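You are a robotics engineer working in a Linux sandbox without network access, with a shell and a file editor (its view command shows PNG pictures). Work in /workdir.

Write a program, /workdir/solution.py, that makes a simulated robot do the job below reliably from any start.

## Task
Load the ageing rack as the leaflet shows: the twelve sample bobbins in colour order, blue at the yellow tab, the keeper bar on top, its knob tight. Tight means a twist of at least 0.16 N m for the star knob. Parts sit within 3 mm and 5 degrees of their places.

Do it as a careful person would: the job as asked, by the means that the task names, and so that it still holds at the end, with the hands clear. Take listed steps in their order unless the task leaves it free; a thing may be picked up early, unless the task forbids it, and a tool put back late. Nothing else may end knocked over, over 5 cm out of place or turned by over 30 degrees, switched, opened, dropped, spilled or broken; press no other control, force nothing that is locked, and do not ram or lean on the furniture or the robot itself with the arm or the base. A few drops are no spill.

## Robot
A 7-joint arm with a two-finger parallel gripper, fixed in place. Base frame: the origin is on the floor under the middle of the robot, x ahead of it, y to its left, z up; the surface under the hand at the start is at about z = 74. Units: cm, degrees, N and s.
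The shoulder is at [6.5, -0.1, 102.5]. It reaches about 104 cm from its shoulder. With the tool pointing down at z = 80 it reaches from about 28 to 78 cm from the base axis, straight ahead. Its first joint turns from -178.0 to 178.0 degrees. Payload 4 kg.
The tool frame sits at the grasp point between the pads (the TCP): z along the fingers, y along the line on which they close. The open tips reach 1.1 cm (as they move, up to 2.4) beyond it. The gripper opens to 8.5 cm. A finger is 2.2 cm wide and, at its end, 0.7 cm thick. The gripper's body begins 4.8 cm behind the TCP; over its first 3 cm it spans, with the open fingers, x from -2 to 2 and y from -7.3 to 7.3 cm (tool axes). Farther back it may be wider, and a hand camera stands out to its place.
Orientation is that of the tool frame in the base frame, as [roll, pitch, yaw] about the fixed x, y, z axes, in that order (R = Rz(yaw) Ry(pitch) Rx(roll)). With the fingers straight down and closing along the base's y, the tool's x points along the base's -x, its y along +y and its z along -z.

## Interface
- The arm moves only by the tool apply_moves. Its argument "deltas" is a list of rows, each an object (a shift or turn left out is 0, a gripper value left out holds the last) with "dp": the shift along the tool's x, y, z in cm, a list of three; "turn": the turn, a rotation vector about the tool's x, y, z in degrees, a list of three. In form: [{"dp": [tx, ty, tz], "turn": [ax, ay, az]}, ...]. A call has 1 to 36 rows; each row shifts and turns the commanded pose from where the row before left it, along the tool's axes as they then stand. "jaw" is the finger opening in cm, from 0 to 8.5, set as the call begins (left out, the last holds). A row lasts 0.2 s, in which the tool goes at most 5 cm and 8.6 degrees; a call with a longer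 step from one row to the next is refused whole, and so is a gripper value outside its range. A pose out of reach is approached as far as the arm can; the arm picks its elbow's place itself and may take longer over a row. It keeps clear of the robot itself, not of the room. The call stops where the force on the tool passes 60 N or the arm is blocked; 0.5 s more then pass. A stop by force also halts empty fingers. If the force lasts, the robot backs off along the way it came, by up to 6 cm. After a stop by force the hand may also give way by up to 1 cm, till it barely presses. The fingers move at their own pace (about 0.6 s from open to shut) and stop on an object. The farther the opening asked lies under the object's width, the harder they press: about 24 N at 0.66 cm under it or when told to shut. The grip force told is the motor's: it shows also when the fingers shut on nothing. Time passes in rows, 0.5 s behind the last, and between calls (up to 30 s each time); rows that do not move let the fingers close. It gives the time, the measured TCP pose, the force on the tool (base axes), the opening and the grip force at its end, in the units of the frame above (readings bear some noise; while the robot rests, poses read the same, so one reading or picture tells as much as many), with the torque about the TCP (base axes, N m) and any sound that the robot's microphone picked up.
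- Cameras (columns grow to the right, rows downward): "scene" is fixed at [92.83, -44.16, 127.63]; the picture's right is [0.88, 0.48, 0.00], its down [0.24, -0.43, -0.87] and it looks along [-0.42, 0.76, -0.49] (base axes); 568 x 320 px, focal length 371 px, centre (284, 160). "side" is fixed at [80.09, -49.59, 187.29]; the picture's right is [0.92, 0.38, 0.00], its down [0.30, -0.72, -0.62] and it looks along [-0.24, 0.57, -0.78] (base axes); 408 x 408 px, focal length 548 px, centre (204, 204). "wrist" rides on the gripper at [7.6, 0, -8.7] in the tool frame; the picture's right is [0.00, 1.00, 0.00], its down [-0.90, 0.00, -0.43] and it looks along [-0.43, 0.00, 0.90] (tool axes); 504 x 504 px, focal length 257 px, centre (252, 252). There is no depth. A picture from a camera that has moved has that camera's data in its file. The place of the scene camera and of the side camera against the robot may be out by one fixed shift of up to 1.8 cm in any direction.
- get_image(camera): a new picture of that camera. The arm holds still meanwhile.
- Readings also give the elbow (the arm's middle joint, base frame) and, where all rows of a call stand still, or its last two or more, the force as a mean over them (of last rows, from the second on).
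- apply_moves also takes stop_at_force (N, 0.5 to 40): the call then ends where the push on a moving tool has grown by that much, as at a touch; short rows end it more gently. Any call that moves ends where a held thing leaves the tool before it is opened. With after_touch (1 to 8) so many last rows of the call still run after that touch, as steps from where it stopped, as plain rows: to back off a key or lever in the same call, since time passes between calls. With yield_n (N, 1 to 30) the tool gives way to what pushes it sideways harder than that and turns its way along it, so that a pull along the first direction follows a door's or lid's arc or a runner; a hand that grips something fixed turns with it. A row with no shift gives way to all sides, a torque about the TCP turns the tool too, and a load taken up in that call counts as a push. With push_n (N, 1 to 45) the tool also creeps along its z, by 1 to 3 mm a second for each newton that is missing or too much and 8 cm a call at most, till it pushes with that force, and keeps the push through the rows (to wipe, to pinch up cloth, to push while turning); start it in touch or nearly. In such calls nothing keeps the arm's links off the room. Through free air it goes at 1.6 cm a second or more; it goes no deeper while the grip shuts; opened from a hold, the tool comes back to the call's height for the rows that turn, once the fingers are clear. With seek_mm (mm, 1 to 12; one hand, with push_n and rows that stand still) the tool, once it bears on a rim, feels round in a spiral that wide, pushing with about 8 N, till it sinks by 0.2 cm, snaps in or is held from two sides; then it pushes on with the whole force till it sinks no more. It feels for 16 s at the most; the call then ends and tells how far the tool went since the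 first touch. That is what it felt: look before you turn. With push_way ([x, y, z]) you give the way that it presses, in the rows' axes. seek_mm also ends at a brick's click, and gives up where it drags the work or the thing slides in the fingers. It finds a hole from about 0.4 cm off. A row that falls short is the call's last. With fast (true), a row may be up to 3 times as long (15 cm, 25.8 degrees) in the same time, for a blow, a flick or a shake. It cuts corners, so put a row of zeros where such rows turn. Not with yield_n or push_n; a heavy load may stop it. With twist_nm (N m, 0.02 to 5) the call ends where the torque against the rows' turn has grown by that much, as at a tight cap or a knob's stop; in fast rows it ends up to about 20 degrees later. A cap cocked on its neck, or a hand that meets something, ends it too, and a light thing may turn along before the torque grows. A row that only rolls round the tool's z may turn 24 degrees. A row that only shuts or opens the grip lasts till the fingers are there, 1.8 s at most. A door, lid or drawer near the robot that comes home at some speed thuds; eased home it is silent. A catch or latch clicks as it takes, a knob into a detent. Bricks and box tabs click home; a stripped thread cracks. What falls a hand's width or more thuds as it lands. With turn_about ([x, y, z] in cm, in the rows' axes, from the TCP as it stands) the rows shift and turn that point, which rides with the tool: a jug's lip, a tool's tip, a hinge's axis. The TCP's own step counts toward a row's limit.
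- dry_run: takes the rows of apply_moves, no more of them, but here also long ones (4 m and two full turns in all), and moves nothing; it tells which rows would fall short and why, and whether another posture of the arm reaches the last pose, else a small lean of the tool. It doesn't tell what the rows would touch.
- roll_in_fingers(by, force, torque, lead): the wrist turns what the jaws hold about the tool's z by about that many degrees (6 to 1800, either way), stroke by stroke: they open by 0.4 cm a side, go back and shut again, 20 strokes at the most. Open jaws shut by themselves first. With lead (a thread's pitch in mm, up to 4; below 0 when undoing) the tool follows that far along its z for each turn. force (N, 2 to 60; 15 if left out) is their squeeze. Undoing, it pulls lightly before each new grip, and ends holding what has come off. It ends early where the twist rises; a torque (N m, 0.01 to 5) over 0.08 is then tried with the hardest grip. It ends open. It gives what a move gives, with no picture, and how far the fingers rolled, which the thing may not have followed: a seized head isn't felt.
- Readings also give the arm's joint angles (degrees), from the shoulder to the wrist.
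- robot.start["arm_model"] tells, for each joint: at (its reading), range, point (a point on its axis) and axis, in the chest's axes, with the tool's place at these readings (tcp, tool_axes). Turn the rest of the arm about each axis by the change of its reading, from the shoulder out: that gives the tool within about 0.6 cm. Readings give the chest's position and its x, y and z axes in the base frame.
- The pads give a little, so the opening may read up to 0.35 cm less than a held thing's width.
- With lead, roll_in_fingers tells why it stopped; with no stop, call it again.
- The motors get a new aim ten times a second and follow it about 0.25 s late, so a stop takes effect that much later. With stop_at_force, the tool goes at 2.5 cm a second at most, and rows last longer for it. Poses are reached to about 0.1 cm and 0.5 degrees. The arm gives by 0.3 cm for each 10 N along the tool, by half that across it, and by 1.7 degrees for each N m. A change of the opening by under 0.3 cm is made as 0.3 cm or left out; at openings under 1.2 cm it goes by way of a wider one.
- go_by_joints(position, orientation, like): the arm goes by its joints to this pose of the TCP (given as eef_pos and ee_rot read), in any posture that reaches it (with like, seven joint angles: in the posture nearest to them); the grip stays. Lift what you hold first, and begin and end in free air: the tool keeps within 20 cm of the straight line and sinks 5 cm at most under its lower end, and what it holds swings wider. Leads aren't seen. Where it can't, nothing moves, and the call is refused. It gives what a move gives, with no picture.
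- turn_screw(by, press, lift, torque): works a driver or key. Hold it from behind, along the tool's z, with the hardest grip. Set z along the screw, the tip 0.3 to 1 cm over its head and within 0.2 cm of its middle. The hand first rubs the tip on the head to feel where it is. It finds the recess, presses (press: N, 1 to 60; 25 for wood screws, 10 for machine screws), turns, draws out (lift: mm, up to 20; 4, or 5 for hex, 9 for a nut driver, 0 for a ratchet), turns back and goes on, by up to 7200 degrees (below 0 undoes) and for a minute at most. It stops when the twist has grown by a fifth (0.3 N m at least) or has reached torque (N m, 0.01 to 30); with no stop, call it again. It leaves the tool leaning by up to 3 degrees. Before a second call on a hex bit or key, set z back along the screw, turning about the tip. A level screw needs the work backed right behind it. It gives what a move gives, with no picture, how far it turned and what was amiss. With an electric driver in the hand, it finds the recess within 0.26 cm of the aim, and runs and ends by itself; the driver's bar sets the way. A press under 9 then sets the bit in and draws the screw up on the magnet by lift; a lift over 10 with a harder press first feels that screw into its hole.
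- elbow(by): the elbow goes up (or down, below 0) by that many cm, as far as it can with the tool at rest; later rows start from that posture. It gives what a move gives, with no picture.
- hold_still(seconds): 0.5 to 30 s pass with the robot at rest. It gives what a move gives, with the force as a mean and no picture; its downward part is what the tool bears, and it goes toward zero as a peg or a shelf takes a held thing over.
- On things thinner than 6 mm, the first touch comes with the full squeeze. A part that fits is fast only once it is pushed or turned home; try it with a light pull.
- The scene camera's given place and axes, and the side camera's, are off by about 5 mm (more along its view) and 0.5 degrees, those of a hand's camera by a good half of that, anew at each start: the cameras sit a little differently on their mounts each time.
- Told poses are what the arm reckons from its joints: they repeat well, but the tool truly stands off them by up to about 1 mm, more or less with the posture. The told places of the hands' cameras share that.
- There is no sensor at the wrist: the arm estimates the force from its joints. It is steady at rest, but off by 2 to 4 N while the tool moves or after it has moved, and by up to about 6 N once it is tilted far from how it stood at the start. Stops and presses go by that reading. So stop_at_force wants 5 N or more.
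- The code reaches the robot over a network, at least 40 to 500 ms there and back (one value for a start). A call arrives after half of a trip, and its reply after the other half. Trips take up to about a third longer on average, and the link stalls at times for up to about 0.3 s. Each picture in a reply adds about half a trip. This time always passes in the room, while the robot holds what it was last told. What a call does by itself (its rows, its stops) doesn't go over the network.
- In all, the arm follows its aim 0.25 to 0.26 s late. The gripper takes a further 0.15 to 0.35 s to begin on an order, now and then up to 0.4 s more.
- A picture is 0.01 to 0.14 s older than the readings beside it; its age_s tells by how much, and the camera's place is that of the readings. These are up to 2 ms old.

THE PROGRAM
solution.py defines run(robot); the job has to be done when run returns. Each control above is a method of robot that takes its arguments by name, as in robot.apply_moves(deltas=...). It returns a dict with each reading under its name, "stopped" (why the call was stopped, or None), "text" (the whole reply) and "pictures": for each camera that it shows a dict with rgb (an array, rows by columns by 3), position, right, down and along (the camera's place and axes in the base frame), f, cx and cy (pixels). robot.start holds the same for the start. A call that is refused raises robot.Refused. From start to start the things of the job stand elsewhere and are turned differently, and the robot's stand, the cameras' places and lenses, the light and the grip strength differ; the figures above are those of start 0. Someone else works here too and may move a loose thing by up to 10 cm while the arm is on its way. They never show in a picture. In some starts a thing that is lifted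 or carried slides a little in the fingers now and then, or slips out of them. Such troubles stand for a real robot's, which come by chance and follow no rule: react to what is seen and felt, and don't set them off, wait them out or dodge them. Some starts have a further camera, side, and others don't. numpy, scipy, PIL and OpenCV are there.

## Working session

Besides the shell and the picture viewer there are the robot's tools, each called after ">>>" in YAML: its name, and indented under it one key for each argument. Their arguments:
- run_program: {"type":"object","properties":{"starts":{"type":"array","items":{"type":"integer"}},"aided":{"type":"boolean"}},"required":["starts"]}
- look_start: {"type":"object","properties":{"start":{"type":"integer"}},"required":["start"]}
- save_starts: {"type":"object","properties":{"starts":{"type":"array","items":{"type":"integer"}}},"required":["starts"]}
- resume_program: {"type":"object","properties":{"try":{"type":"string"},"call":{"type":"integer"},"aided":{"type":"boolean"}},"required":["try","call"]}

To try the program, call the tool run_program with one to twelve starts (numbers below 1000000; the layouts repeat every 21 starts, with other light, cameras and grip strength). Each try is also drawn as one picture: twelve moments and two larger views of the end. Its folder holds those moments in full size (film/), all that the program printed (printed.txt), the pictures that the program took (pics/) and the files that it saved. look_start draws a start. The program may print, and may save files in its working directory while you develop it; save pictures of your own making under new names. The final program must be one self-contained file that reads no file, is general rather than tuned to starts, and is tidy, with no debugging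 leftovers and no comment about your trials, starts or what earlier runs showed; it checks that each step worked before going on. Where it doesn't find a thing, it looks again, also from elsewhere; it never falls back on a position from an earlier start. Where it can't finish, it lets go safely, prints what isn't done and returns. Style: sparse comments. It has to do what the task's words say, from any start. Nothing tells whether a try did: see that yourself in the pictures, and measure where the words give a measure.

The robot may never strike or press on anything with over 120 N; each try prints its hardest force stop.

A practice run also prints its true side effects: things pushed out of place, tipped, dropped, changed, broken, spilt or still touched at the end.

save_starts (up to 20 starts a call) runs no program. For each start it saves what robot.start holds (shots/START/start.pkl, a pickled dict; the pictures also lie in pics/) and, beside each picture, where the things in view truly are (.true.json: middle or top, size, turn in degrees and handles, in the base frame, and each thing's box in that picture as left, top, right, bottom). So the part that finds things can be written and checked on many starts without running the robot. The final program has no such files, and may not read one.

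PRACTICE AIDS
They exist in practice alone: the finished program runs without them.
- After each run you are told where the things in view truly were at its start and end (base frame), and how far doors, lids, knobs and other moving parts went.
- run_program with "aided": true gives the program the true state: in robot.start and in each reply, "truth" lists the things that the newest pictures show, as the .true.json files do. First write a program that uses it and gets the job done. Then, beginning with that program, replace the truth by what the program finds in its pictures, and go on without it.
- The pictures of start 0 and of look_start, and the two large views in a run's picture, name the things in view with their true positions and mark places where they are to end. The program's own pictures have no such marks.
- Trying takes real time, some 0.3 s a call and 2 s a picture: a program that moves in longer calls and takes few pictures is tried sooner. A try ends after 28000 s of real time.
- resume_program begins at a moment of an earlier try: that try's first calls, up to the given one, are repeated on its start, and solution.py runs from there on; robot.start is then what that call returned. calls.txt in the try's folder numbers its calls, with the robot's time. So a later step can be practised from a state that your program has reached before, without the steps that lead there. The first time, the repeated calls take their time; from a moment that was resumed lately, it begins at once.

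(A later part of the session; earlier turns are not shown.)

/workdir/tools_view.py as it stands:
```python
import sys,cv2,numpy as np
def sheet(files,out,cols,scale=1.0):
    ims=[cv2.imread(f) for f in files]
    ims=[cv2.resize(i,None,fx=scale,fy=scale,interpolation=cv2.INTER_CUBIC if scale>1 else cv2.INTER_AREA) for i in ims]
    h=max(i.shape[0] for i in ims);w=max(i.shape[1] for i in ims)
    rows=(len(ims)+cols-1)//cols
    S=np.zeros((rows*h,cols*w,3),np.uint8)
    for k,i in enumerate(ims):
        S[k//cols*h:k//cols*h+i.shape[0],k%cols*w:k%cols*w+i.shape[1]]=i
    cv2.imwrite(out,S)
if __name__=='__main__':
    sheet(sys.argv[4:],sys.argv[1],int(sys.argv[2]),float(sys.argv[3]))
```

>>> run_program:
  starts: [1]
  aided: true

```text
start 1: the program ran to its end; ended at 26 s after 24 calls; force stops 0; side effects: none; picture: runs/003_start1/film.png
truly, at the start (base frame, cm): blue sample bobbin middle [70.7, 11.5, 75.8], turned -144.0 degrees; orange sample bobbin middle [38.8, 53.7, 75.8], turned 125.0 degrees; green sample bobbin middle [90.6, 9.4, 75.8], turned -115.0 degrees; brown sample bobbin middle [27.1, 61.4, 75.8], turned -168.0 degrees; grey sample bobbin middle [60.3, -1.4, 75.8], turned -88.0 degrees; white sample bobbin middle [23.5, 40.4, 75.8], turned -64.0 degrees; red sample bobbin middle [42.4, 70.0, 75.8], turned 124.0 degrees; black sample bobbin middle [74.6, 0.1, 75.8], turned 96.0 degrees; yellow sample bobbin middle [76.4, 23.6, 75.8], turned -120.0 degrees; purple sample bobbin middle [50.9, 48.9, 75.8], turned -147.0 degrees; pink sample bobbin middle [65.3, 6.0, 75.8], turned -8.0 degrees; teal sample bobbin middle [17.4, 51.5, 75.8], turned 56.0 degrees; keeper bar middle [38.7, 21.2, 75.6], turned -45.0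 degrees; star knob middle [56.1, 7.6, 75.0], turned -151.0 degrees; ageing rack middle [51.6, 30.4, 77.2], turned -45.0 degrees; leaflet middle [66.1, 57.3, 87.3], turned -42.0 degrees
truly, at the end (base frame, cm): blue sample bobbin middle [70.7, 11.5, 75.8], turned -144.0 degrees; orange sample bobbin middle [38.8, 53.7, 75.8], turned 125.0 degrees; green sample bobbin middle [90.6, 9.4, 75.8], turned -115.0 degrees; brown sample bobbin middle [27.1, 61.4, 75.8], turned -168.0 degrees; grey sample bobbin middle [60.3, -1.4, 75.8], turned -88.0 degrees; white sample bobbin middle [23.5, 40.4, 75.8], turned -64.0 degrees; red sample bobbin middle [42.4, 70.0, 75.8], turned 124.0 degrees; black sample bobbin middle [74.6, 0.1, 75.8], turned 96.0 degrees; yellow sample bobbin middle [76.4, 23.6, 75.8], turned -120.0 degrees; purple sample bobbin middle [50.9, 48.9, 75.8], turned -147.0 degrees; pink sample bobbin middle [65.3, 6.0, 75.8], turned -8.0 degrees; teal sample bobbin middle [17.4, 51.5, 75.8], turned 56.0 degrees; keeper bar middle [38.7, 21.2, 75.6], turned -45.0 degrees; star knob middle [56.1, 7.6, 75.0], turned -151.0 degrees; ageing rack middle [51.6, 30.4, 77.2], turned -45.0 degrees; colour card middle [88.3, 30.3, 85.5], turned -45.0 degrees
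], "yaw": -45.0, "tilt": 0, "foot_top_z": [74.0, 80.4]}, {"name": "leaflet", "centre": [66.1, 57.3, 87.3], "size": [42.0, 19.3, 26.5], "yaw": -42.0, "tilt": 0, "foot_top_z": [74.0, 100.5]}]
goal [ 51.6  30.4 106. ] [51.57, 30.39, 106.03] [-180.0, -0.1, -134.8] [14.9, 39.6, -43.4, 56.0, 25.9, 92.8, 175.6] None []
clock: 2.1
eef_pos: [51.57, 30.39, 106.03]
ee_rot: [-180.0, -0.1, -134.8]
contact_force: [-0.7, -0.1, 0.2]
moment: [0.12, -0.12, -0.03]
gripper_width: 8.52
grip_force: 0.1
joint angles: [14.9, 39.6, -43.4, 56.0, 25.9, 92.8, 175.6]
elbow: [31.81, 6.11, 135.2]
joints allow a turn about the tool's z of: [360.0, 0.0]
chest position: [0.0, -0.0, 102.48]
chest axes: [[1.0, 0.0, 0.0], [0.0, 1.0, 0.0], [0.0, 0.0, 1.0]]
dict_keys(['stopped', 'text', 'clock', 'eef_pos', 'ee_rot', 'contact_force', 'moment', 'gripper_width', 'grip_force', 'joint angles', 'elbow', "joints allow a turn about the tool's z of", 'chest position', 'chest axes', 'truth', 'pictures'])
goal [ 52.2   44.21 103.57] [52.24, 44.2, 103.58] [-179.6, 29.9, -131.8] [9.4, 39.3, -61.2, 80.3, 48.5, 53.2, 151.7] None []
goal [ 47.96  56.94 103.57] [48.12, 56.89, 103.58] [179.8, 30.4, -132.2] [30.7, 45.4, -54.2, 65.0, 52.4, 59.7, 144.3] None []
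goal [ 64.93  39.97 103.57] [64.73, 40.1, 103.51] [179.7, 29.7, -132.3] [5.4, 49.6, -62.1, 61.7, 47.0, 60.3, 169.9] None []
goal [63.52 38.55 94.57] [63.65, 38.55, 94.61] [-179.8, 29.9, -132.0] [2.2, 51.4, -57.7, 76.2, 52.0, 46.1, 163.1] None []
goal [46.54 55.52 94.57] [46.53, 55.44, 94.55] [-179.5, 29.9, -132.0] [30.9, 46.2, -47.6, 79.0, 57.4, 46.7, 134.0] None []
goal [51.6 30.4 99. ] [51.76, 30.39, 98.86] [179.5, 0.3, -134.7] [7.4, 46.3, -57.7, 66.5, 37.4, 85.1, 166.8] None []
goal [51.6 30.4 96. ] [51.55, 30.42, 95.92] [179.9, -0.3, -134.7] [7.6, 47.7, -56.7, 69.9, 38.5, 81.6, 165.2] None []
goal [44.53 37.47 86.  ] [44.57, 37.43, 85.98] [-179.7, 0.1, -134.9] [17.6, 52.1, -52.1, 81.5, 42.9, 67.3, 149.5] None []
goal [51.6 30.4 86. ] [51.62, 30.36, 85.98] [179.8, -0.1, -135.2] [7.5, 53.5, -52.7, 78.7, 43.0, 68.8, 160.7] None []
goal [58.67 23.33 86.  ] [58.61, 23.33, 85.98] [179.7, -0.1, -135.3] [-0.4, 56.9, -53.7, 71.7, 44.8, 72.7, 171.9] None []
goal [40.99 19.79 86.  ] [40.97, 19.71, 85.87] [-179.6, 0.7, -134.8] [-8.6, 40.5, -58.2, 110.2, 43.6, 53.8, 154.2] None []
goal [56.55  7.07 84.  ] [56.68, 7.07, 83.97] [179.8, -0.3, -134.8] [-25.0, 58.6, -65.5, 87.8, 55.2, 70.8, 175.6] None []
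taken
dict_keys(['stopped', 'text', 'taken', 'truth', 'pictures'])
```

```bash
cd /workdir; ls runs/003_start1 runs/003_start1/pics; cat runs/003_start1/calls.txt | cut -c1-200 | head -30; python3 tools_view.py v/a.png 2 1.7 $(ls runs/003_start1/pics/*wrist.png | sed -n 2,5p)
```

```text
runs/003_start1:
calls.txt
film
film.png
pics
printed.txt
solution.py

runs/003_start1/pics:
000_scene.json
000_scene.png
000_side.json
000_side.png
000_wrist.json
000_wrist.png
003_wrist.json
003_wrist.png
006_wrist.json
006_wrist.png
008_wrist.json
008_wrist.png
011_wrist.json
011_wrist.png
013_wrist.json
013_wrist.png
017_wrist.json
017_wrist.png
019_wrist.json
019_wrist.png
021_wrist.json
021_wrist.png
023_wrist.json
023_wrist.png
026_wrist.json
026_wrist.png
028_wrist.json
028_wrist.png
1 2.1 s apply_moves
2 3.5 s apply_moves
3 3.7 s get_image
4 6.0 s apply_moves
5 6.2 s get_image
6 8.9 s apply_moves
7 9.1 s get_image
8 11.2 s apply_moves
9 11.4 s get_image
10 13.5 s apply_moves
11 13.7 s get_image
12 15.9 s apply_moves
13 16.8 s apply_moves
14 16.9 s get_image
15 18.6 s apply_moves
16 18.8 s get_image
17 20.1 s apply_moves
18 20.3 s get_image
19 21.7 s apply_moves
20 21.9 s get_image
21 23.6 s apply_moves
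22 23.8 s get_image
23 25.7 s apply_moves
24 25.9 s get_image
```

View /workdir/v/a.png

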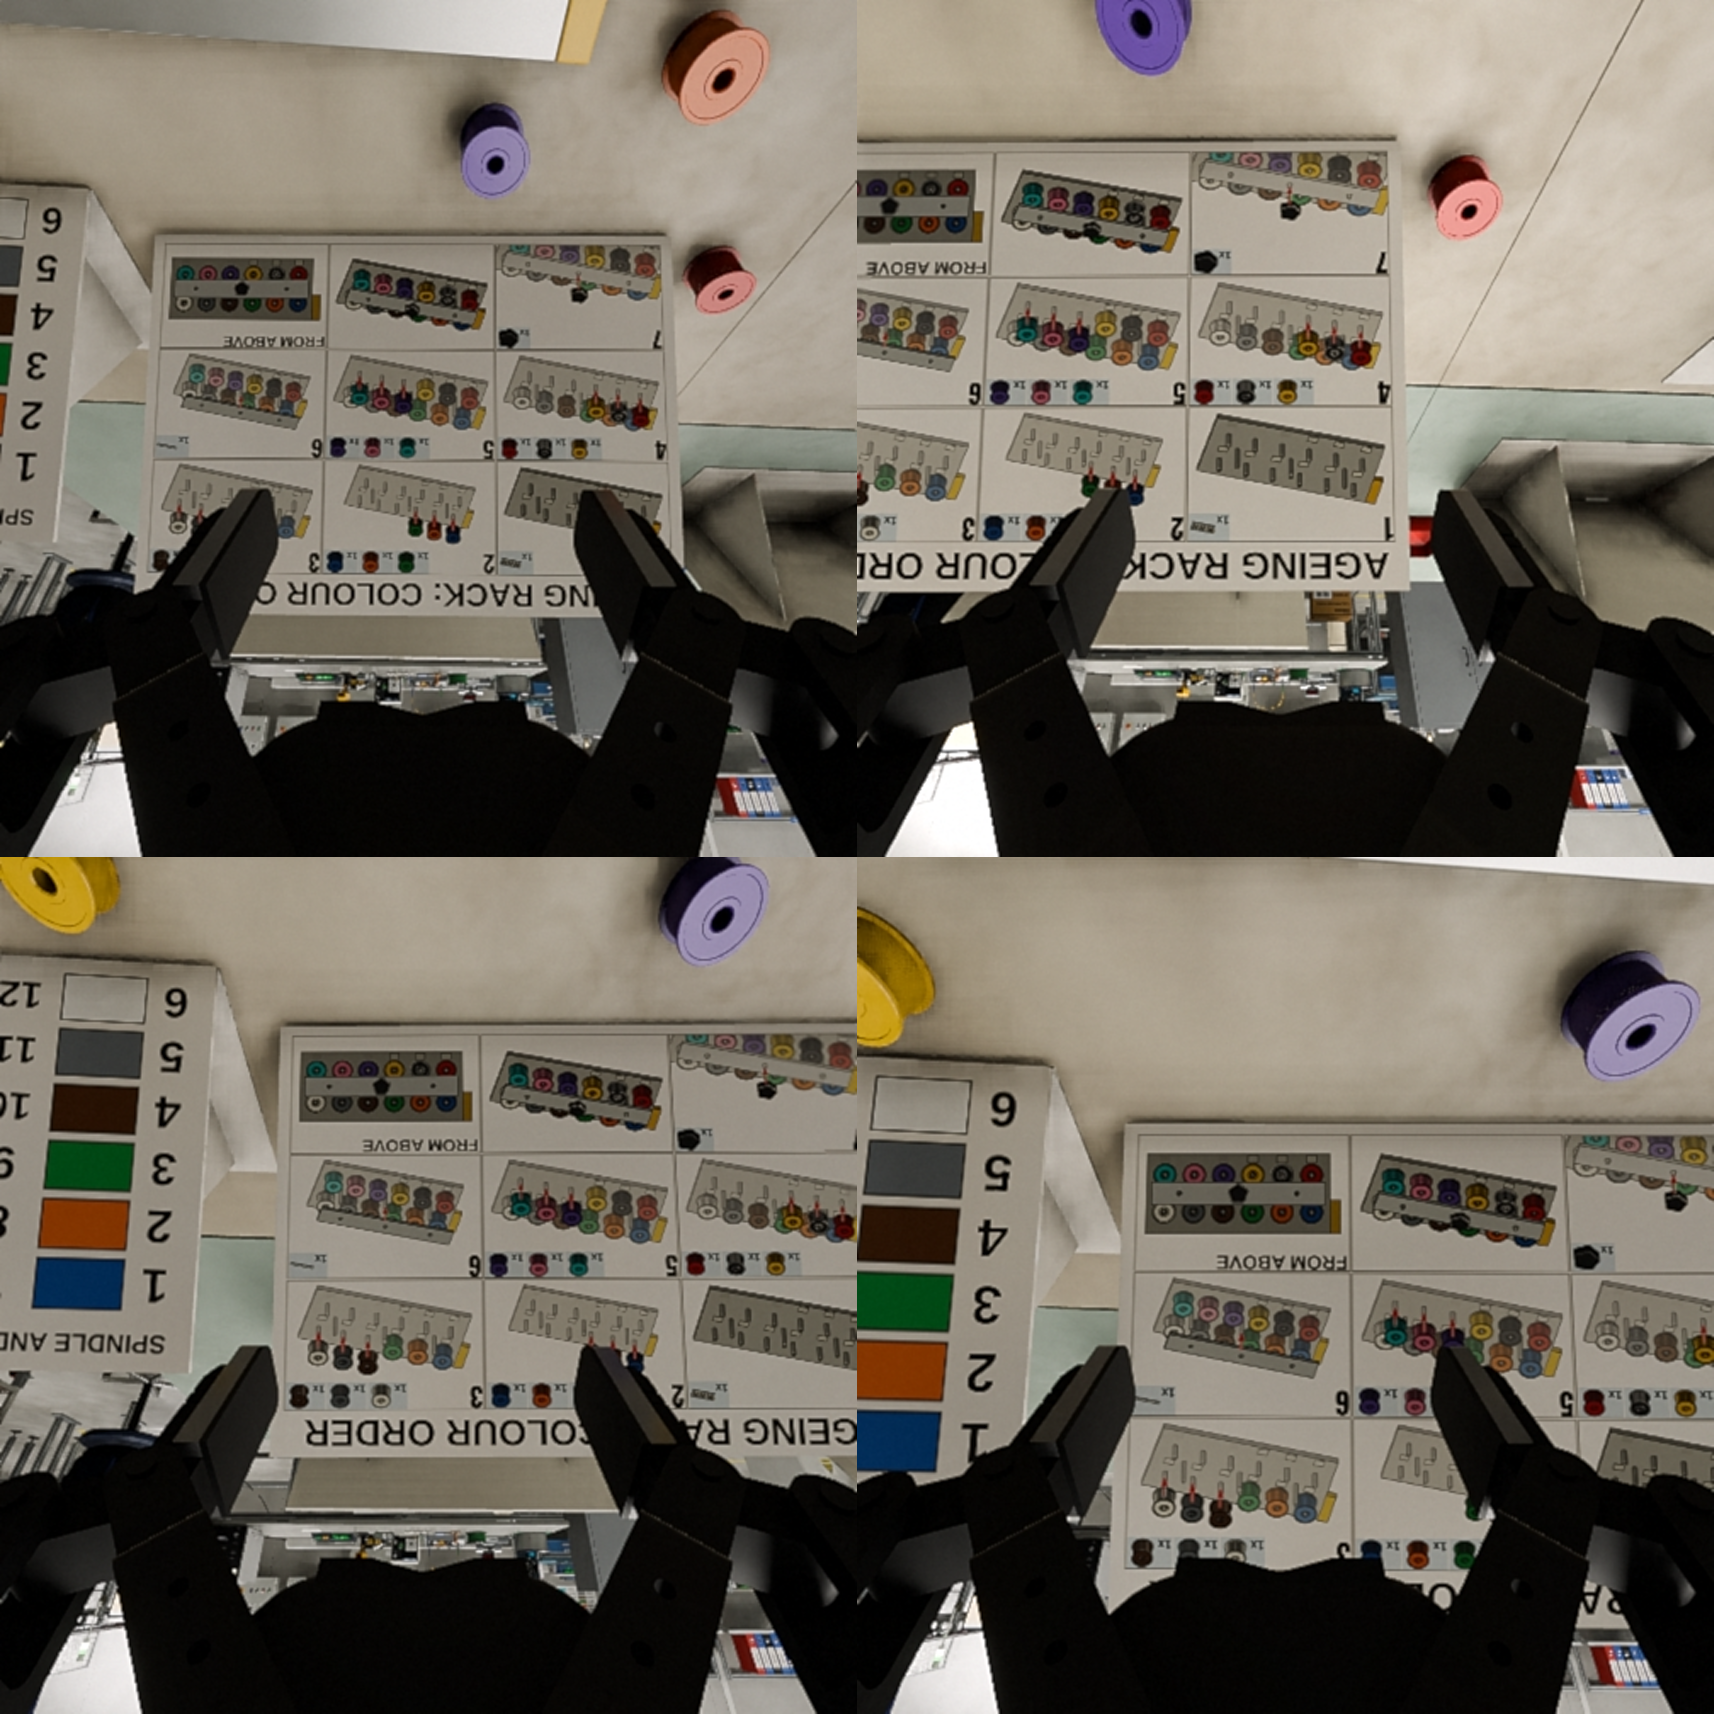

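View /workdir/runs/003_start1/film.png

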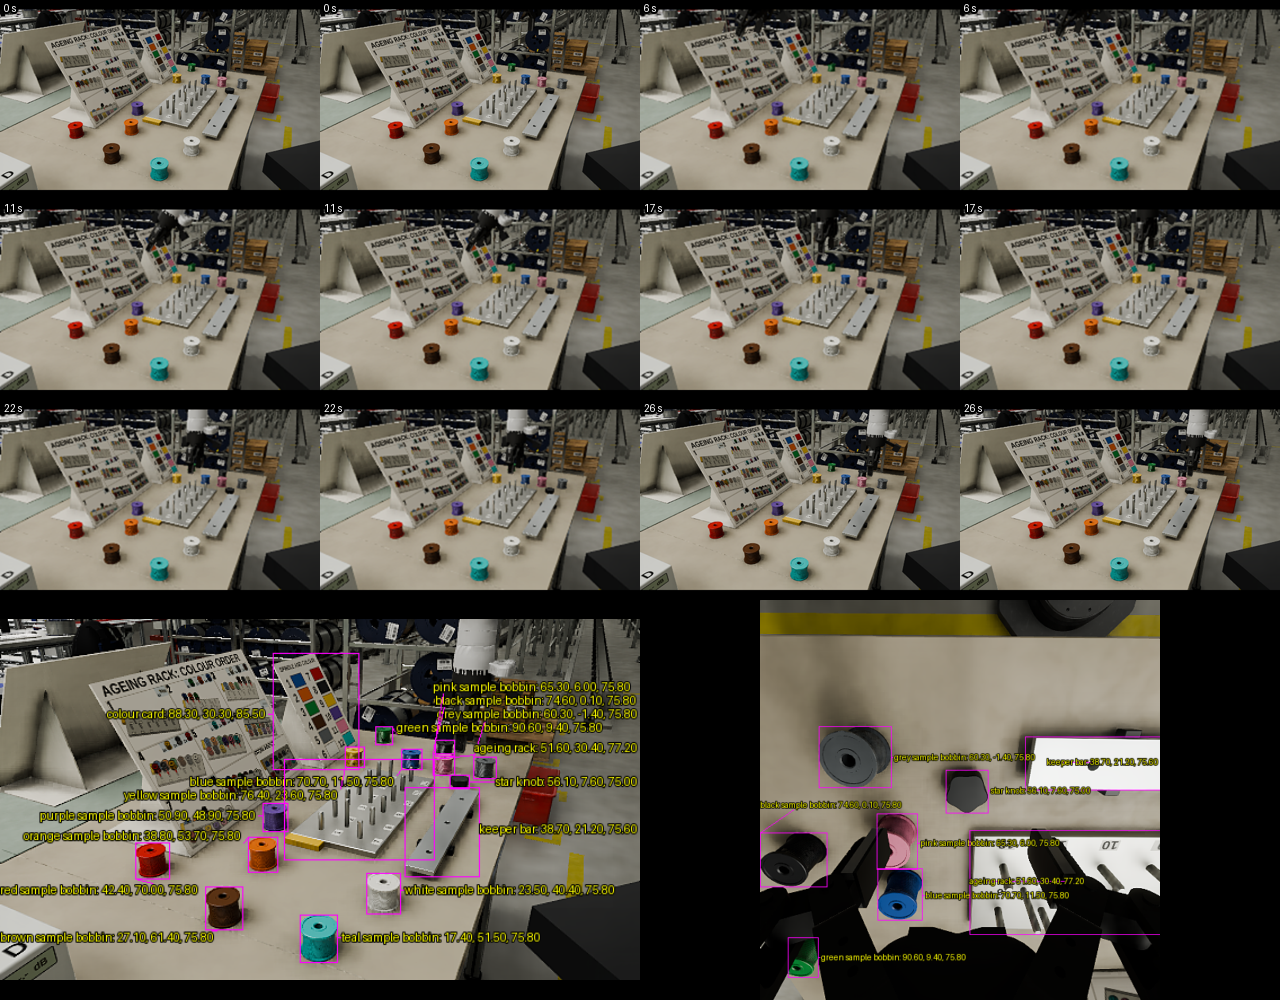

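```bash
cd /workdir; python3 tools_view.py v/a.png 3 1.25 $(ls runs/003_start1/pics/*wrist.png | sed -n 7,12p); cat runs/003_start1/pics/017_wrist.json
```

```text
{"position": [46.18, 24.98, 104.5], "right": [-0.7108, 0.7034, 0.0018], "down": [0.6371, 0.6428, 0.4253], "along": [0.298, 0.3034, -0.905], "f": 256.7, "cx": 252.0, "cy": 252.0, "age_s": 0.084}
```

View /workdir/v/a.png

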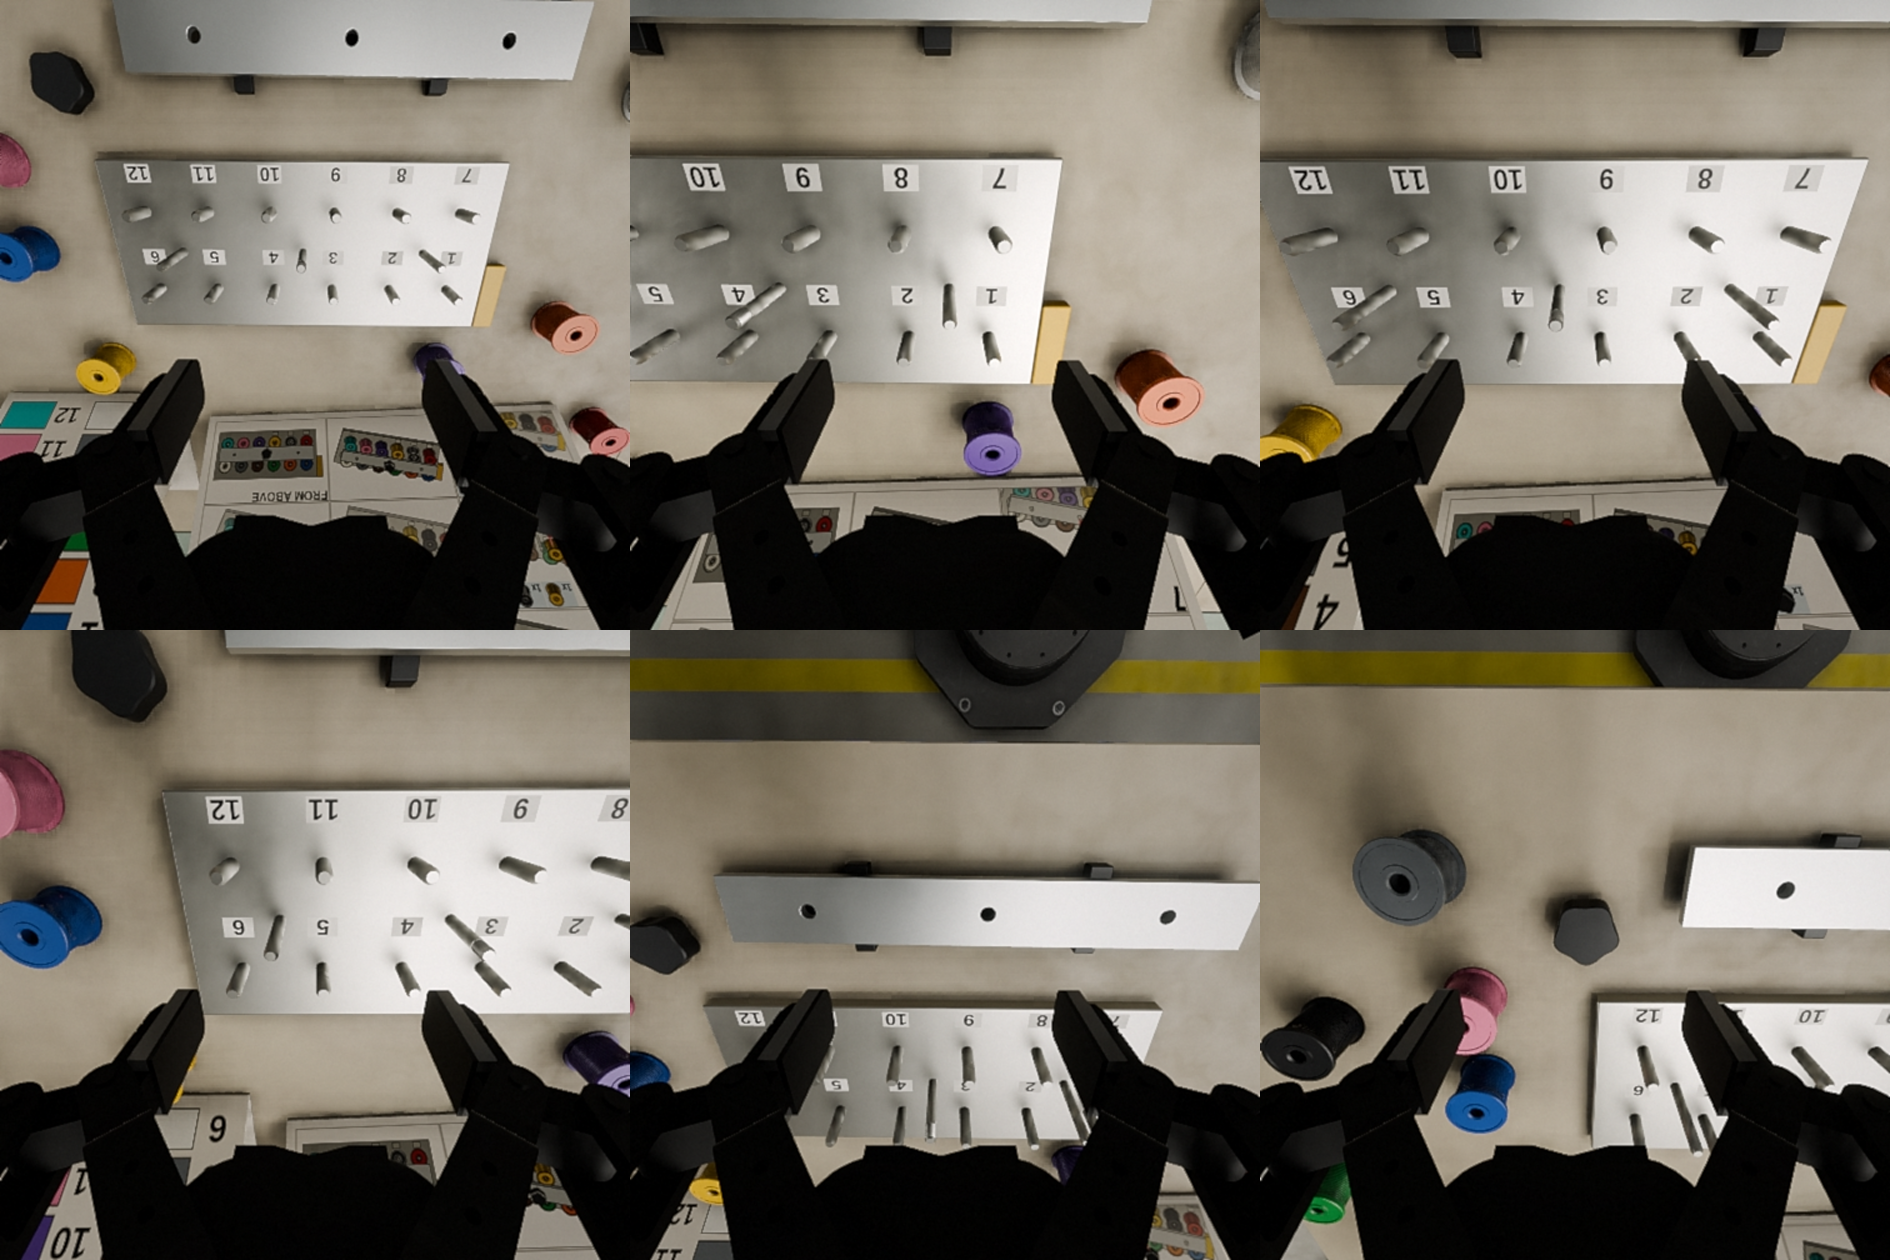

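```bash
cd /workdir; cat > lib.py <<'E'
import numpy as np, cv2, json, glob, pickle
from scipy.spatial.transform import Rotation as Rot
def load(p):
    d=json.load(open(p.replace('.png','.json')))
    d={k:(np.array(v) if isinstance(v,list) else v) for k,v in d.items()}
    d['rgb']=cv2.imread(p)[:,:,::-1].copy(); return d
def proj(c,P):
    Q=np.asarray(P,float)-c['position']; R=np.array([c['right'],c['down'],c['along']]); q=Q@R.T
    return np.stack([c['cx']+c['f']*q[...,0]/q[...,2],c['cy']+c['f']*q[...,1]/q[...,2]],-1)
def back(c,uv,z):
    uv=np.asarray(uv,float); R=np.array([c['right'],c['down'],c['along']])
    d=np.stack([(uv[...,0]-c['cx'])/c['f'],(uv[...,1]-c['cy'])/c['f'],np.ones(uv.shape[:-1])],-1)@R
    return c['position']+d*((z-c['position'][2])/d[...,2])[...,None]
def ortho(c,C,z,yaw,W,H,res):
    a=np.radians(yaw);u=np.array([np.cos(a),np.sin(a),0]);v=np.array([-np.sin(a),np.cos(a),0])
    U,V=np.meshgrid(np.arange(-W/2,W/2,res),-np.arange(-H/2,H/2,res))
    P=np.array([C[0],C[1],z])+U[...,None]*u+V[...,None]*v
    m=(proj(c,P)-0.5).astype(np.float32)
    return cv2.remap(c['rgb'],m[...,0],m[...,1],cv2.INTER_CUBIC)
def save(n,rgb): cv2.imwrite(n,np.ascontiguousarray(rgb[:,:,::-1]))
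E
python3 - <<'E'
from lib import *
ims=[]
for n in ['019','021','023']:
    c=load(f'runs/003_start1/pics/{n}_wrist.png')
    o=ortho(c,(51.6,30.4),74.8,-45,42,20,0.03).copy()
    for k in range(-20,21,2):
        x=int((k+21)/0.03); cv2.line(o,(x,0),(x,12),(255,0,0),1); cv2.putText(o,str(k),(x-8,26),0,0.4,(255,0,0))
    for k in range(-8,9,2):
        y=int((10-k)/0.03); cv2.line(o,(0,y),(12,y),(255,0,0),1); cv2.putText(o,str(k),(14,y+4),0,0.4,(255,0,0))
    ims.append(o)
save('v/a.png',np.vstack(ims[:2]))
E
```

```text
(no output)
```

View /workdir/v/a.png

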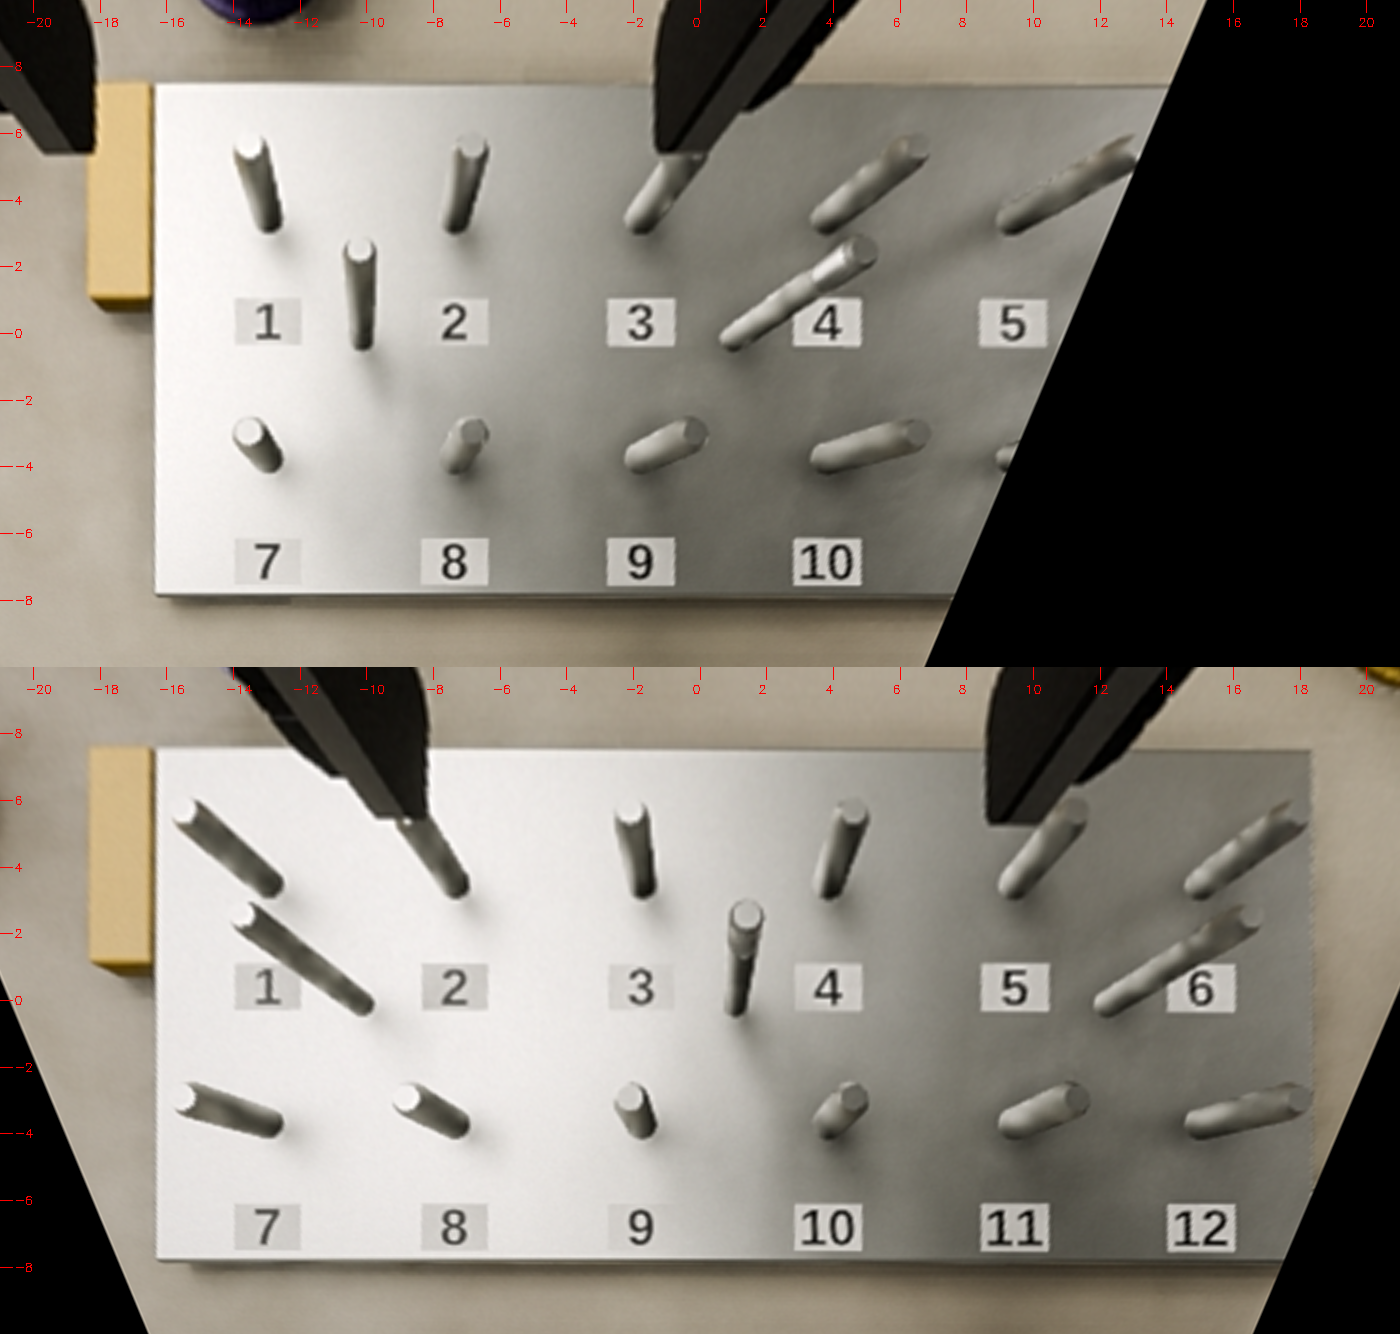

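```bash
cd /workdir; cat > exp_base.py <<'E'
import numpy as np, json
from scipy.spatial.transform import Rotation as Rot
Z=np.array([0,0,1.])
def pose(r):
    return np.array(r['eef_pos'],float), Rot.from_euler('xyz',r['ee_rot'],degrees=True).as_matrix()
def orient(head,tilt=0):
    R=Rot.from_euler('z',head,degrees=True).as_matrix()@np.diag([1.,-1,-1])
    return R@Rot.from_euler('y',tilt,degrees=True).as_matrix()
class A:
    def __init__(s,robot): s.r=robot; s.last=robot.start; s.p,s.R=pose(s.last)
    def rep(s,tag):
        p,R=pose(s.last); l=s.last
        print(tag,'t',l['clock'],'goal',s.p.round(2),'err',(p-s.p).round(2),Rot.from_matrix(R@s.R.T).as_rotvec(degrees=True).round(2),'q',l['joint angles'],'F',l['contact_force'],l['moment'],'w',l['gripper_width'],l['grip_force'],l['stopped'],[x for x in l['text'].split('\n') if x.split(':')[0] not in ('clock','eef_pos','ee_rot','contact_force','moment','gripper_width','grip_force','joint angles','elbow','chest position','chest axes',"joints allow a turn about the tool's z of")])
    def go(s,p,R=None,step=4,tag='go',hold=0,**kw):
        p0,R0=s.p,s.R; p=np.array(p,float); R=R0 if R is None else R
        rv=Rot.from_matrix(R0.T@R).as_rotvec(degrees=True)
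        n=int(max(1,np.ceil(np.linalg.norm(p-p0)/step),np.ceil(np.linalg.norm(rv)/8)))
        rows=[];Rc=R0
        for i in range(n):
            rows.append({'dp':list(map(float,Rc.T@(p-p0)/n)),'turn':list(map(float,rv/n))})
            Rc=Rc@Rot.from_rotvec(rv/n,degrees=True).as_matrix()
        rows+=[{'dp':[0,0,0]}]*hold
        s.last=s.r.apply_moves(deltas=rows,**kw); s.p,s.R=p,R
        s.rep(tag)
        if s.last['stopped']: s.p,s.R=pose(s.last)
        return s.last
    def joints(s,p,R,like):
        s.last=s.r.go_by_joints(position=list(map(float,p)),orientation=list(map(float,Rot.from_matrix(R).as_euler('xyz',degrees=True))),like=like)
        s.p,s.R=np.array(p,float),R; s.rep('joints')
    def jaw(s,w):
        s.last=s.r.apply_moves(deltas=[{'dp':[0,0,0]}],jaw=w); s.rep('jaw')
    def still(s,t=1):
        s.last=s.r.hold_still(seconds=t); s.rep('still')
    def pic(s,cam='wrist'):
        r=s.r.get_image(camera=cam); return r
def cam_at(pc,R): return pc-R@np.array([7.6,0,-8.7])
u=np.array([1,-1,0])/2**.5; v=np.array([1,1,0])/2**.5
E
cat exp_base.py - > solution.py <<'E'
def run(robot):
    a=A(robot)
    C=np.array([51.6,30.4,74.8])+u*1.0
    a.joints(np.array([42,22,104]),orient(45,25),[30,10,0,100,0,50,0]); a.still()
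    for du,dv,h,head,tilt in [(0,-2,36,45,25),(0,-2,26,45,25),(-7,-2,20,45,25),(7,-2,20,45,25),(0,-2,24,-45,25),(0,-2,24,135,20),(0,4,24,45,0),(0,-6,24,45,40)]:
        R=orient(head,tilt)
        a.go(cam_at(C+u*du+v*dv+Z*h,R),R); a.still(0.5)
        a.pic()
    B=np.array([70.7,11.5,74])
    R=orient(45,25)
    a.go(B+Z*14,R); a.pic()
    a.go(B+Z*7,R,jaw=6.5); a.pic()
    a.go(B+Z*2.9,R,step=1,stop_at_force=10); r=a.pic()
    a.jaw(0); r=a.pic(); print([t for t in r['truth'] if 'blue' in t['name']])
    a.go(B+Z*13,R,step=2); r=a.pic(); print([t for t in r['truth'] if 'blue' in t['name']])
    S=C-14*u+3.6*v
    a.go(S+Z*13,R); 
    a.go(S+Z*7.3,R,step=2); a.still(); r=a.pic(); print([t for t in r['truth'] if 'blue' in t['name']],S)
    a.go(S+Z*2.7,R,step=0.4,stop_at_force=6); a.still(); r=a.pic(); print([t for t in r['truth'] if 'blue' in t['name']])
    a.jaw(5.6); a.pic()
    a.go(S+Z*13,R); r=a.pic(); print([t for t in r['truth'] if 'blue' in t['name']])
E
```

```text
(no output)
```

>>> run_program:
  starts: [1]
  aided: true

```text
start 1: the program ran to its end; ended at 64 s after 47 calls; force stops 0; side effects: none; picture: runs/004_start1/film.png
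truly, at the start (base frame, cm): blue sample bobbin middle [70.7, 11.5, 75.8], turned -144.0 degrees; orange sample bobbin middle [38.8, 53.7, 75.8], turned 125.0 degrees; green sample bobbin middle [90.6, 9.4, 75.8], turned -115.0 degrees; brown sample bobbin middle [27.1, 61.4, 75.8], turned -168.0 degrees; grey sample bobbin middle [60.3, -1.4, 75.8], turned -88.0 degrees; white sample bobbin middle [23.5, 40.4, 75.8], turned -64.0 degrees; red sample bobbin middle [42.4, 70.0, 75.8], turned 124.0 degrees; black sample bobbin middle [74.6, 0.1, 75.8], turned 96.0 degrees; yellow sample bobbin middle [76.4, 23.6, 75.8], turned -120.0 degrees; purple sample bobbin middle [50.9, 48.9, 75.8], turned -147.0 degrees; pink sample bobbin middle [65.3, 6.0, 75.8], turned -8.0 degrees; teal sample bobbin middle [17.4, 51.5, 75.8], turned 56.0 degrees; keeper bar middle [38.7, 21.2, 75.6], turned -45.0 degrees; star knob middle [56.1, 7.6, 75.0], turned -151.0 degrees; ageing rack middle [51.6, 30.4, 77.2], turned -45.0 degrees; leaflet middle [66.1, 57.3, 87.3], turned -42.0 degrees
truly, at the end (base frame, cm): blue sample bobbin middle [45.0, 42.1, 77.0], turned -144.0 degrees; orange sample bobbin middle [38.8, 53.7, 75.8], turned 125.0 degrees; green sample bobbin middle [90.6, 9.4, 75.8], turned -115.0 degrees; brown sample bobbin middle [27.1, 61.4, 75.8], turned -168.0 degrees; grey sample bobbin middle [60.3, -1.4, 75.8], turned -88.0 degrees; white sample bobbin middle [23.5, 40.4, 75.8], turned -64.0 degrees; red sample bobbin middle [42.4, 70.0, 75.8], turned 124.0 degrees; black sample bobbin middle [74.6, 0.1, 75.8], turned 96.0 degrees; yellow sample bobbin middle [76.4, 23.6, 75.8], turned -120.0 degrees; purple sample bobbin middle [50.9, 48.9, 75.8],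 turned -147.0 degrees; pink sample bobbin middle [65.3, 6.0, 75.8], turned -8.0 degrees; teal sample bobbin middle [17.4, 51.5, 75.8], turned 56.0 degrees; keeper bar middle [38.7, 21.2, 75.6], turned -45.0 degrees; star knob middle [56.1, 7.6, 75.0], turned -151.0 degrees; ageing rack middle [51.6, 30.4, 77.2], turned -45.0 degrees; leaflet middle [66.1, 57.3, 87.3], turned -42.0 degrees
6], 'yaw': -144.0, 'tilt': 0, 'foot_top_z': [74.0, 77.6]}]
go t 49.1 goal [70.7 11.5 87. ] err [-0.05 -0.1   0.08] [-0.06 -0.2  -0.18] q [-13.0, 47.7, -28.2, 79.2, 7.1, 37.3, 36.6] F [2.2, 1.3, -1.2] [-0.15, 0.31, 0.04] w 4.32 41.0 None []
[{'name': 'blue sample bobbin', 'centre': [70.7, 11.4, 85.9], 'size': [4.4, 4.4, 3.6], 'yaw': -144.0, 'tilt': 0, 'foot_top_z': [84.1, 87.7]}]
go t 52.2 goal [44.95 42.14 87.8 ] err [ 0.14 -0.02  0.09] [-0.12 -0.26 -0.33] q [45.9, 31.9, -2.8, 103.3, 9.1, 20.0, -11.1] F [0.9, 1.3, -1.8] [-0.17, -0.02, -0.05] w 4.32 41.6 None []
go t 53.5 goal [44.95 42.14 82.1 ] err [ 0.1  -0.02  0.02] [-0.06 -0.2  -0.18] q [47.4, 38.0, -0.7, 106.1, 9.8, 10.9, -12.1] F [1.8, 1.4, 0.1] [-0.16, 0.3, 0.06] w 4.32 41.5 None []
still t 55.1 goal [44.95 42.14 82.1 ] err [ 0.09 -0.03  0.04] [-0.06 -0.2  -0.18] q [47.3, 38.0, -0.7, 106.1, 9.8, 11.0, -12.1] F [1.7, 1.8, 0.1] [-0.21, 0.31, 0.02] w 4.32 41.9 None ['mean force: [1.79, 1.77, 0.06]']
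[{'name': 'blue sample bobbin', 'centre': [45.1, 42.2, 80.9], 'size': [4.4, 4.4, 3.6], 'yaw': -144.0, 'tilt': 0, 'foot_top_z': [79.1, 82.7]}] [44.95319626 42.13797257 74.8       ]
go t 58.6 goal [44.95 42.14 77.5 ] err [ 0.07 -0.02  0.69] [ 0.01 -0.13 -0.14] q [48.4, 42.6, 0.8, 107.3, 9.8, 5.1, -12.6] F [0.4, 1.9, -0.7] [-0.27, 0.13, 0.01] w 4.32 41.7 stopped in row 12: the force on the tool changed by as much as was asked; the commanded pose now lies on the row's line, as far along as the tool got ["stopped in row 12: the force on the tool changed by as much as was asked; the commanded pose now lies on the row's line, as far along as the tool got"]
still t 60.3 goal [45.02 42.12 78.19] err [0.01 0.   0.  ] [0. 0. 0.] q [48.3, 42.6, 0.8, 107.2, 9.8, 5.2, -12.6] F [-1.3, 2.4, -0.8] [-0.28, 0.07, 0.0] w 4.32 42.1 None ['mean force: [-0.82, 2.25, -0.71]']
[{'name': 'blue sample bobbin', 'centre': [45.1, 42.2, 77.0], 'size': [4.4, 4.4, 3.6], 'yaw': -144.0, 'tilt': 0, 'foot_top_z': [75.2, 78.8]}]
jaw t 61.9 goal [45.02 42.12 78.19] err [ 0.08 -0.03  0.02] [0. 0. 0.] q [48.1, 42.7, 0.7, 107.1, 9.9, 5.2, -12.5] F [1.2, 2.0, -0.5] [-0.31, 0.12, 0.06] w 5.6 0.1 None ['mean force: [0.23, 2.05, -0.72]']
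go t 63.5 goal [44.95 42.14 87.8 ] err [0.06 0.07 0.11] [ 0.01 -0.13 -0.14] q [45.8, 32.0, -3.0, 103.3, 8.9, 19.9, -10.9] F [1.4, 0.5, 0.5] [-0.05, 0.19, 0.07] w 5.6 0.1 None []
[{'name': 'blue sample bobbin', 'centre': [45.0, 42.1, 77.0], 'size': [4.4, 4.4, 3.6], 'yaw': -144.0, 'tilt': 0, 'foot_top_z': [75.2, 78.8]}]
```

```bash
cd /workdir; cut -c1-230 runs/004_start1/printed.txt | grep -v still | head -16; ls runs/004_start1/pics/*wrist.png | wc -l; python3 tools_view.py v/a.png 4 0.9 $(ls runs/004_start1/pics/*wrist.png | sed -n 2,9p); python3 tools_view.py v/b.png 3 1.0 $(ls runs/004_start1/pics/*wrist.png | sed -n 10,18p)
```

```text
joints t 6.6 goal [ 42.  22. 104.] err [0.02 0.01 0.02] [ 0.08 -0.21  0.16] q [11.5, 1.4, -14.0, 112.1, -11.5, 43.2, 26.6] F [1.1, 1.5, -0.9] [-0.17, 0.1, -0.03] w 8.52 0.1 None []
go t 9.5 goal [48.62 26.01 99.7 ] err [0.01 0.05 0.04] [0.  0.  0.3] q [11.9, 15.0, -18.2, 105.3, -3.9, 36.4, 19.4] F [0.9, 0.9, 1.0] [-0.23, 0.12, -0.06] w 8.52 0.0 None []
go t 12.2 goal [48.62 26.01 89.7 ] err [-0.    0.05 -0.04] [ 0.08 -0.21  0.26] q [13.9, 24.3, -16.7, 115.0, -1.7, 17.5, 19.1] F [0.8, 2.6, 0.3] [-0.36, 0.07, -0.01] w 8.52 0.0 None []
go t 14.9 goal [43.67 30.96 83.7 ] err [-0.02 -0.04 -0.05] [-0.06 -0.2   0.22] q [32.3, 29.5, -6.5, 121.8, -1.1, 3.9, 9.1] F [1.6, 1.0, -0.3] [-0.16, 0.15, 0.08] w 8.52 0.0 None []
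go t 17.8 goal [53.57 21.06 83.7 ] err [ 0.03 -0.02  0.01] [0.06 0.2  0.08] q [1.1, 35.1, -22.3, 112.9, 4.9, 11.9, 23.4] F [2.3, 1.3, -1.1] [-0.2, 0.36, -0.03] w 8.52 0.1 None []
go t 22.3 goal [48.62 30.55 87.7 ] err [ 0.03 -0.04  0.04] [ 0.06 -0.2  -0.02] q [80.6, 49.6, 55.6, 89.1, -17.2, 55.1, -73.8] F [0.7, -0.5, -0.4] [0.14, -0.03, 0.21] w 8.52 0.1 None []
go t 29.0 goal [53.84 25.33 88.03] err [ 0.05 -0.    0.05] [ 0.14  0.   -0.13] q [0.1, 51.6, -36.9, 70.6, 9.5, 71.0, 104.5] F [2.3, 1.3, -1.5] [-0.09, 0.3, -0.01] w 8.52 0.0 None []
go t 33.5 goal [49.76 27.15 90.1 ] err [ 0.02 -0.05  0.1 ] [-0.07  0.07 -0.2 ] q [28.1, 35.5, -5.8, 84.5, 3.9, 60.2, 10.0] F [0.4, 0.8, 1.0] [-0.14, -0.08, 0.02] w 8.52 0.2 None []
go t 37.0 goal [47.9  25.29 87.25] err [-0.05 -0.03  0.04] [-0.02  0.12 -0.24] q [-2.4, 30.4, -32.1, 131.6, -1.4, -15.4, 25.5] F [2.7, 1.9, -1.1] [-0.25, 0.24, 0.07] w 8.52 0.0 None []
go t 40.5 goal [70.7 11.5 88. ] err [-0.03  0.    0.05] [ 0.06  0.06 -0.06] q [-13.1, 47.2, -28.6, 78.2, 6.9, 38.9, 36.5] F [2.0, 0.1, 0.2] [-0.05, 0.14, 0.14] w 8.52 0.0 None []
go t 42.3 goal [70.7 11.5 81. ] err [-0.08 -0.04  0.04] [-0.06 -0.2  -0.18] q [-12.4, 52.7, -26.9, 81.9, 8.4, 29.8, 37.1] F [0.6, 1.9, -0.5] [-0.35, 0.11, 0.0] w 6.52 0.0 None []
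go t 44.9 goal [70.7 11.5 76.9] err [-0.01 -0.1   0.09] [-0.06 -0.2  -0.18] q [-11.9, 56.5, -25.9, 82.5, 9.2, 25.4, 37.7] F [0.8, 1.1, 0.0] [-0.15, 0.09, 0.08] w 6.52 0.0 None []
jaw t 47.0 goal [70.7 11.5 76.9] err [-0.01 -0.09  0.11] [-0.06 -0.2  -0.18] q [-11.9, 56.5, -25.9, 82.5, 9.2, 25.5, 37.7] F [1.0, 1.0, -0.1] [-0.14, 0.1, 0.09] w 4.32 41.6 None ['mean force: [0.97, 1.07, -0.05]']
[{'name': 'blue sample bobbin', 'centre': [70.7, 11.4, 75.8], 'size': [4.4, 4.4, 3.6], 'yaw': -144.0, 'tilt': 0, 'foot_top_z': [74.0, 77.6]}]
go t 49.1 goal [70.7 11.5 87. ] err [-0.05 -0.1   0.08] [-0.06 -0.2  -0.18] q [-13.0, 47.7, -28.2, 79.2, 7.1, 37.3, 36.6] F [2.2, 1.3, -1.2] [-0.15, 0.31, 0.04] w 4.32 41.0 None []
[{'name': 'blue sample bobbin', 'centre': [70.7, 11.4, 85.9], 'size': [4.4, 4.4, 3.6], 'yaw': -144.0, 'tilt': 0, 'foot_top_z': [84.1, 87.7]}]
18
```

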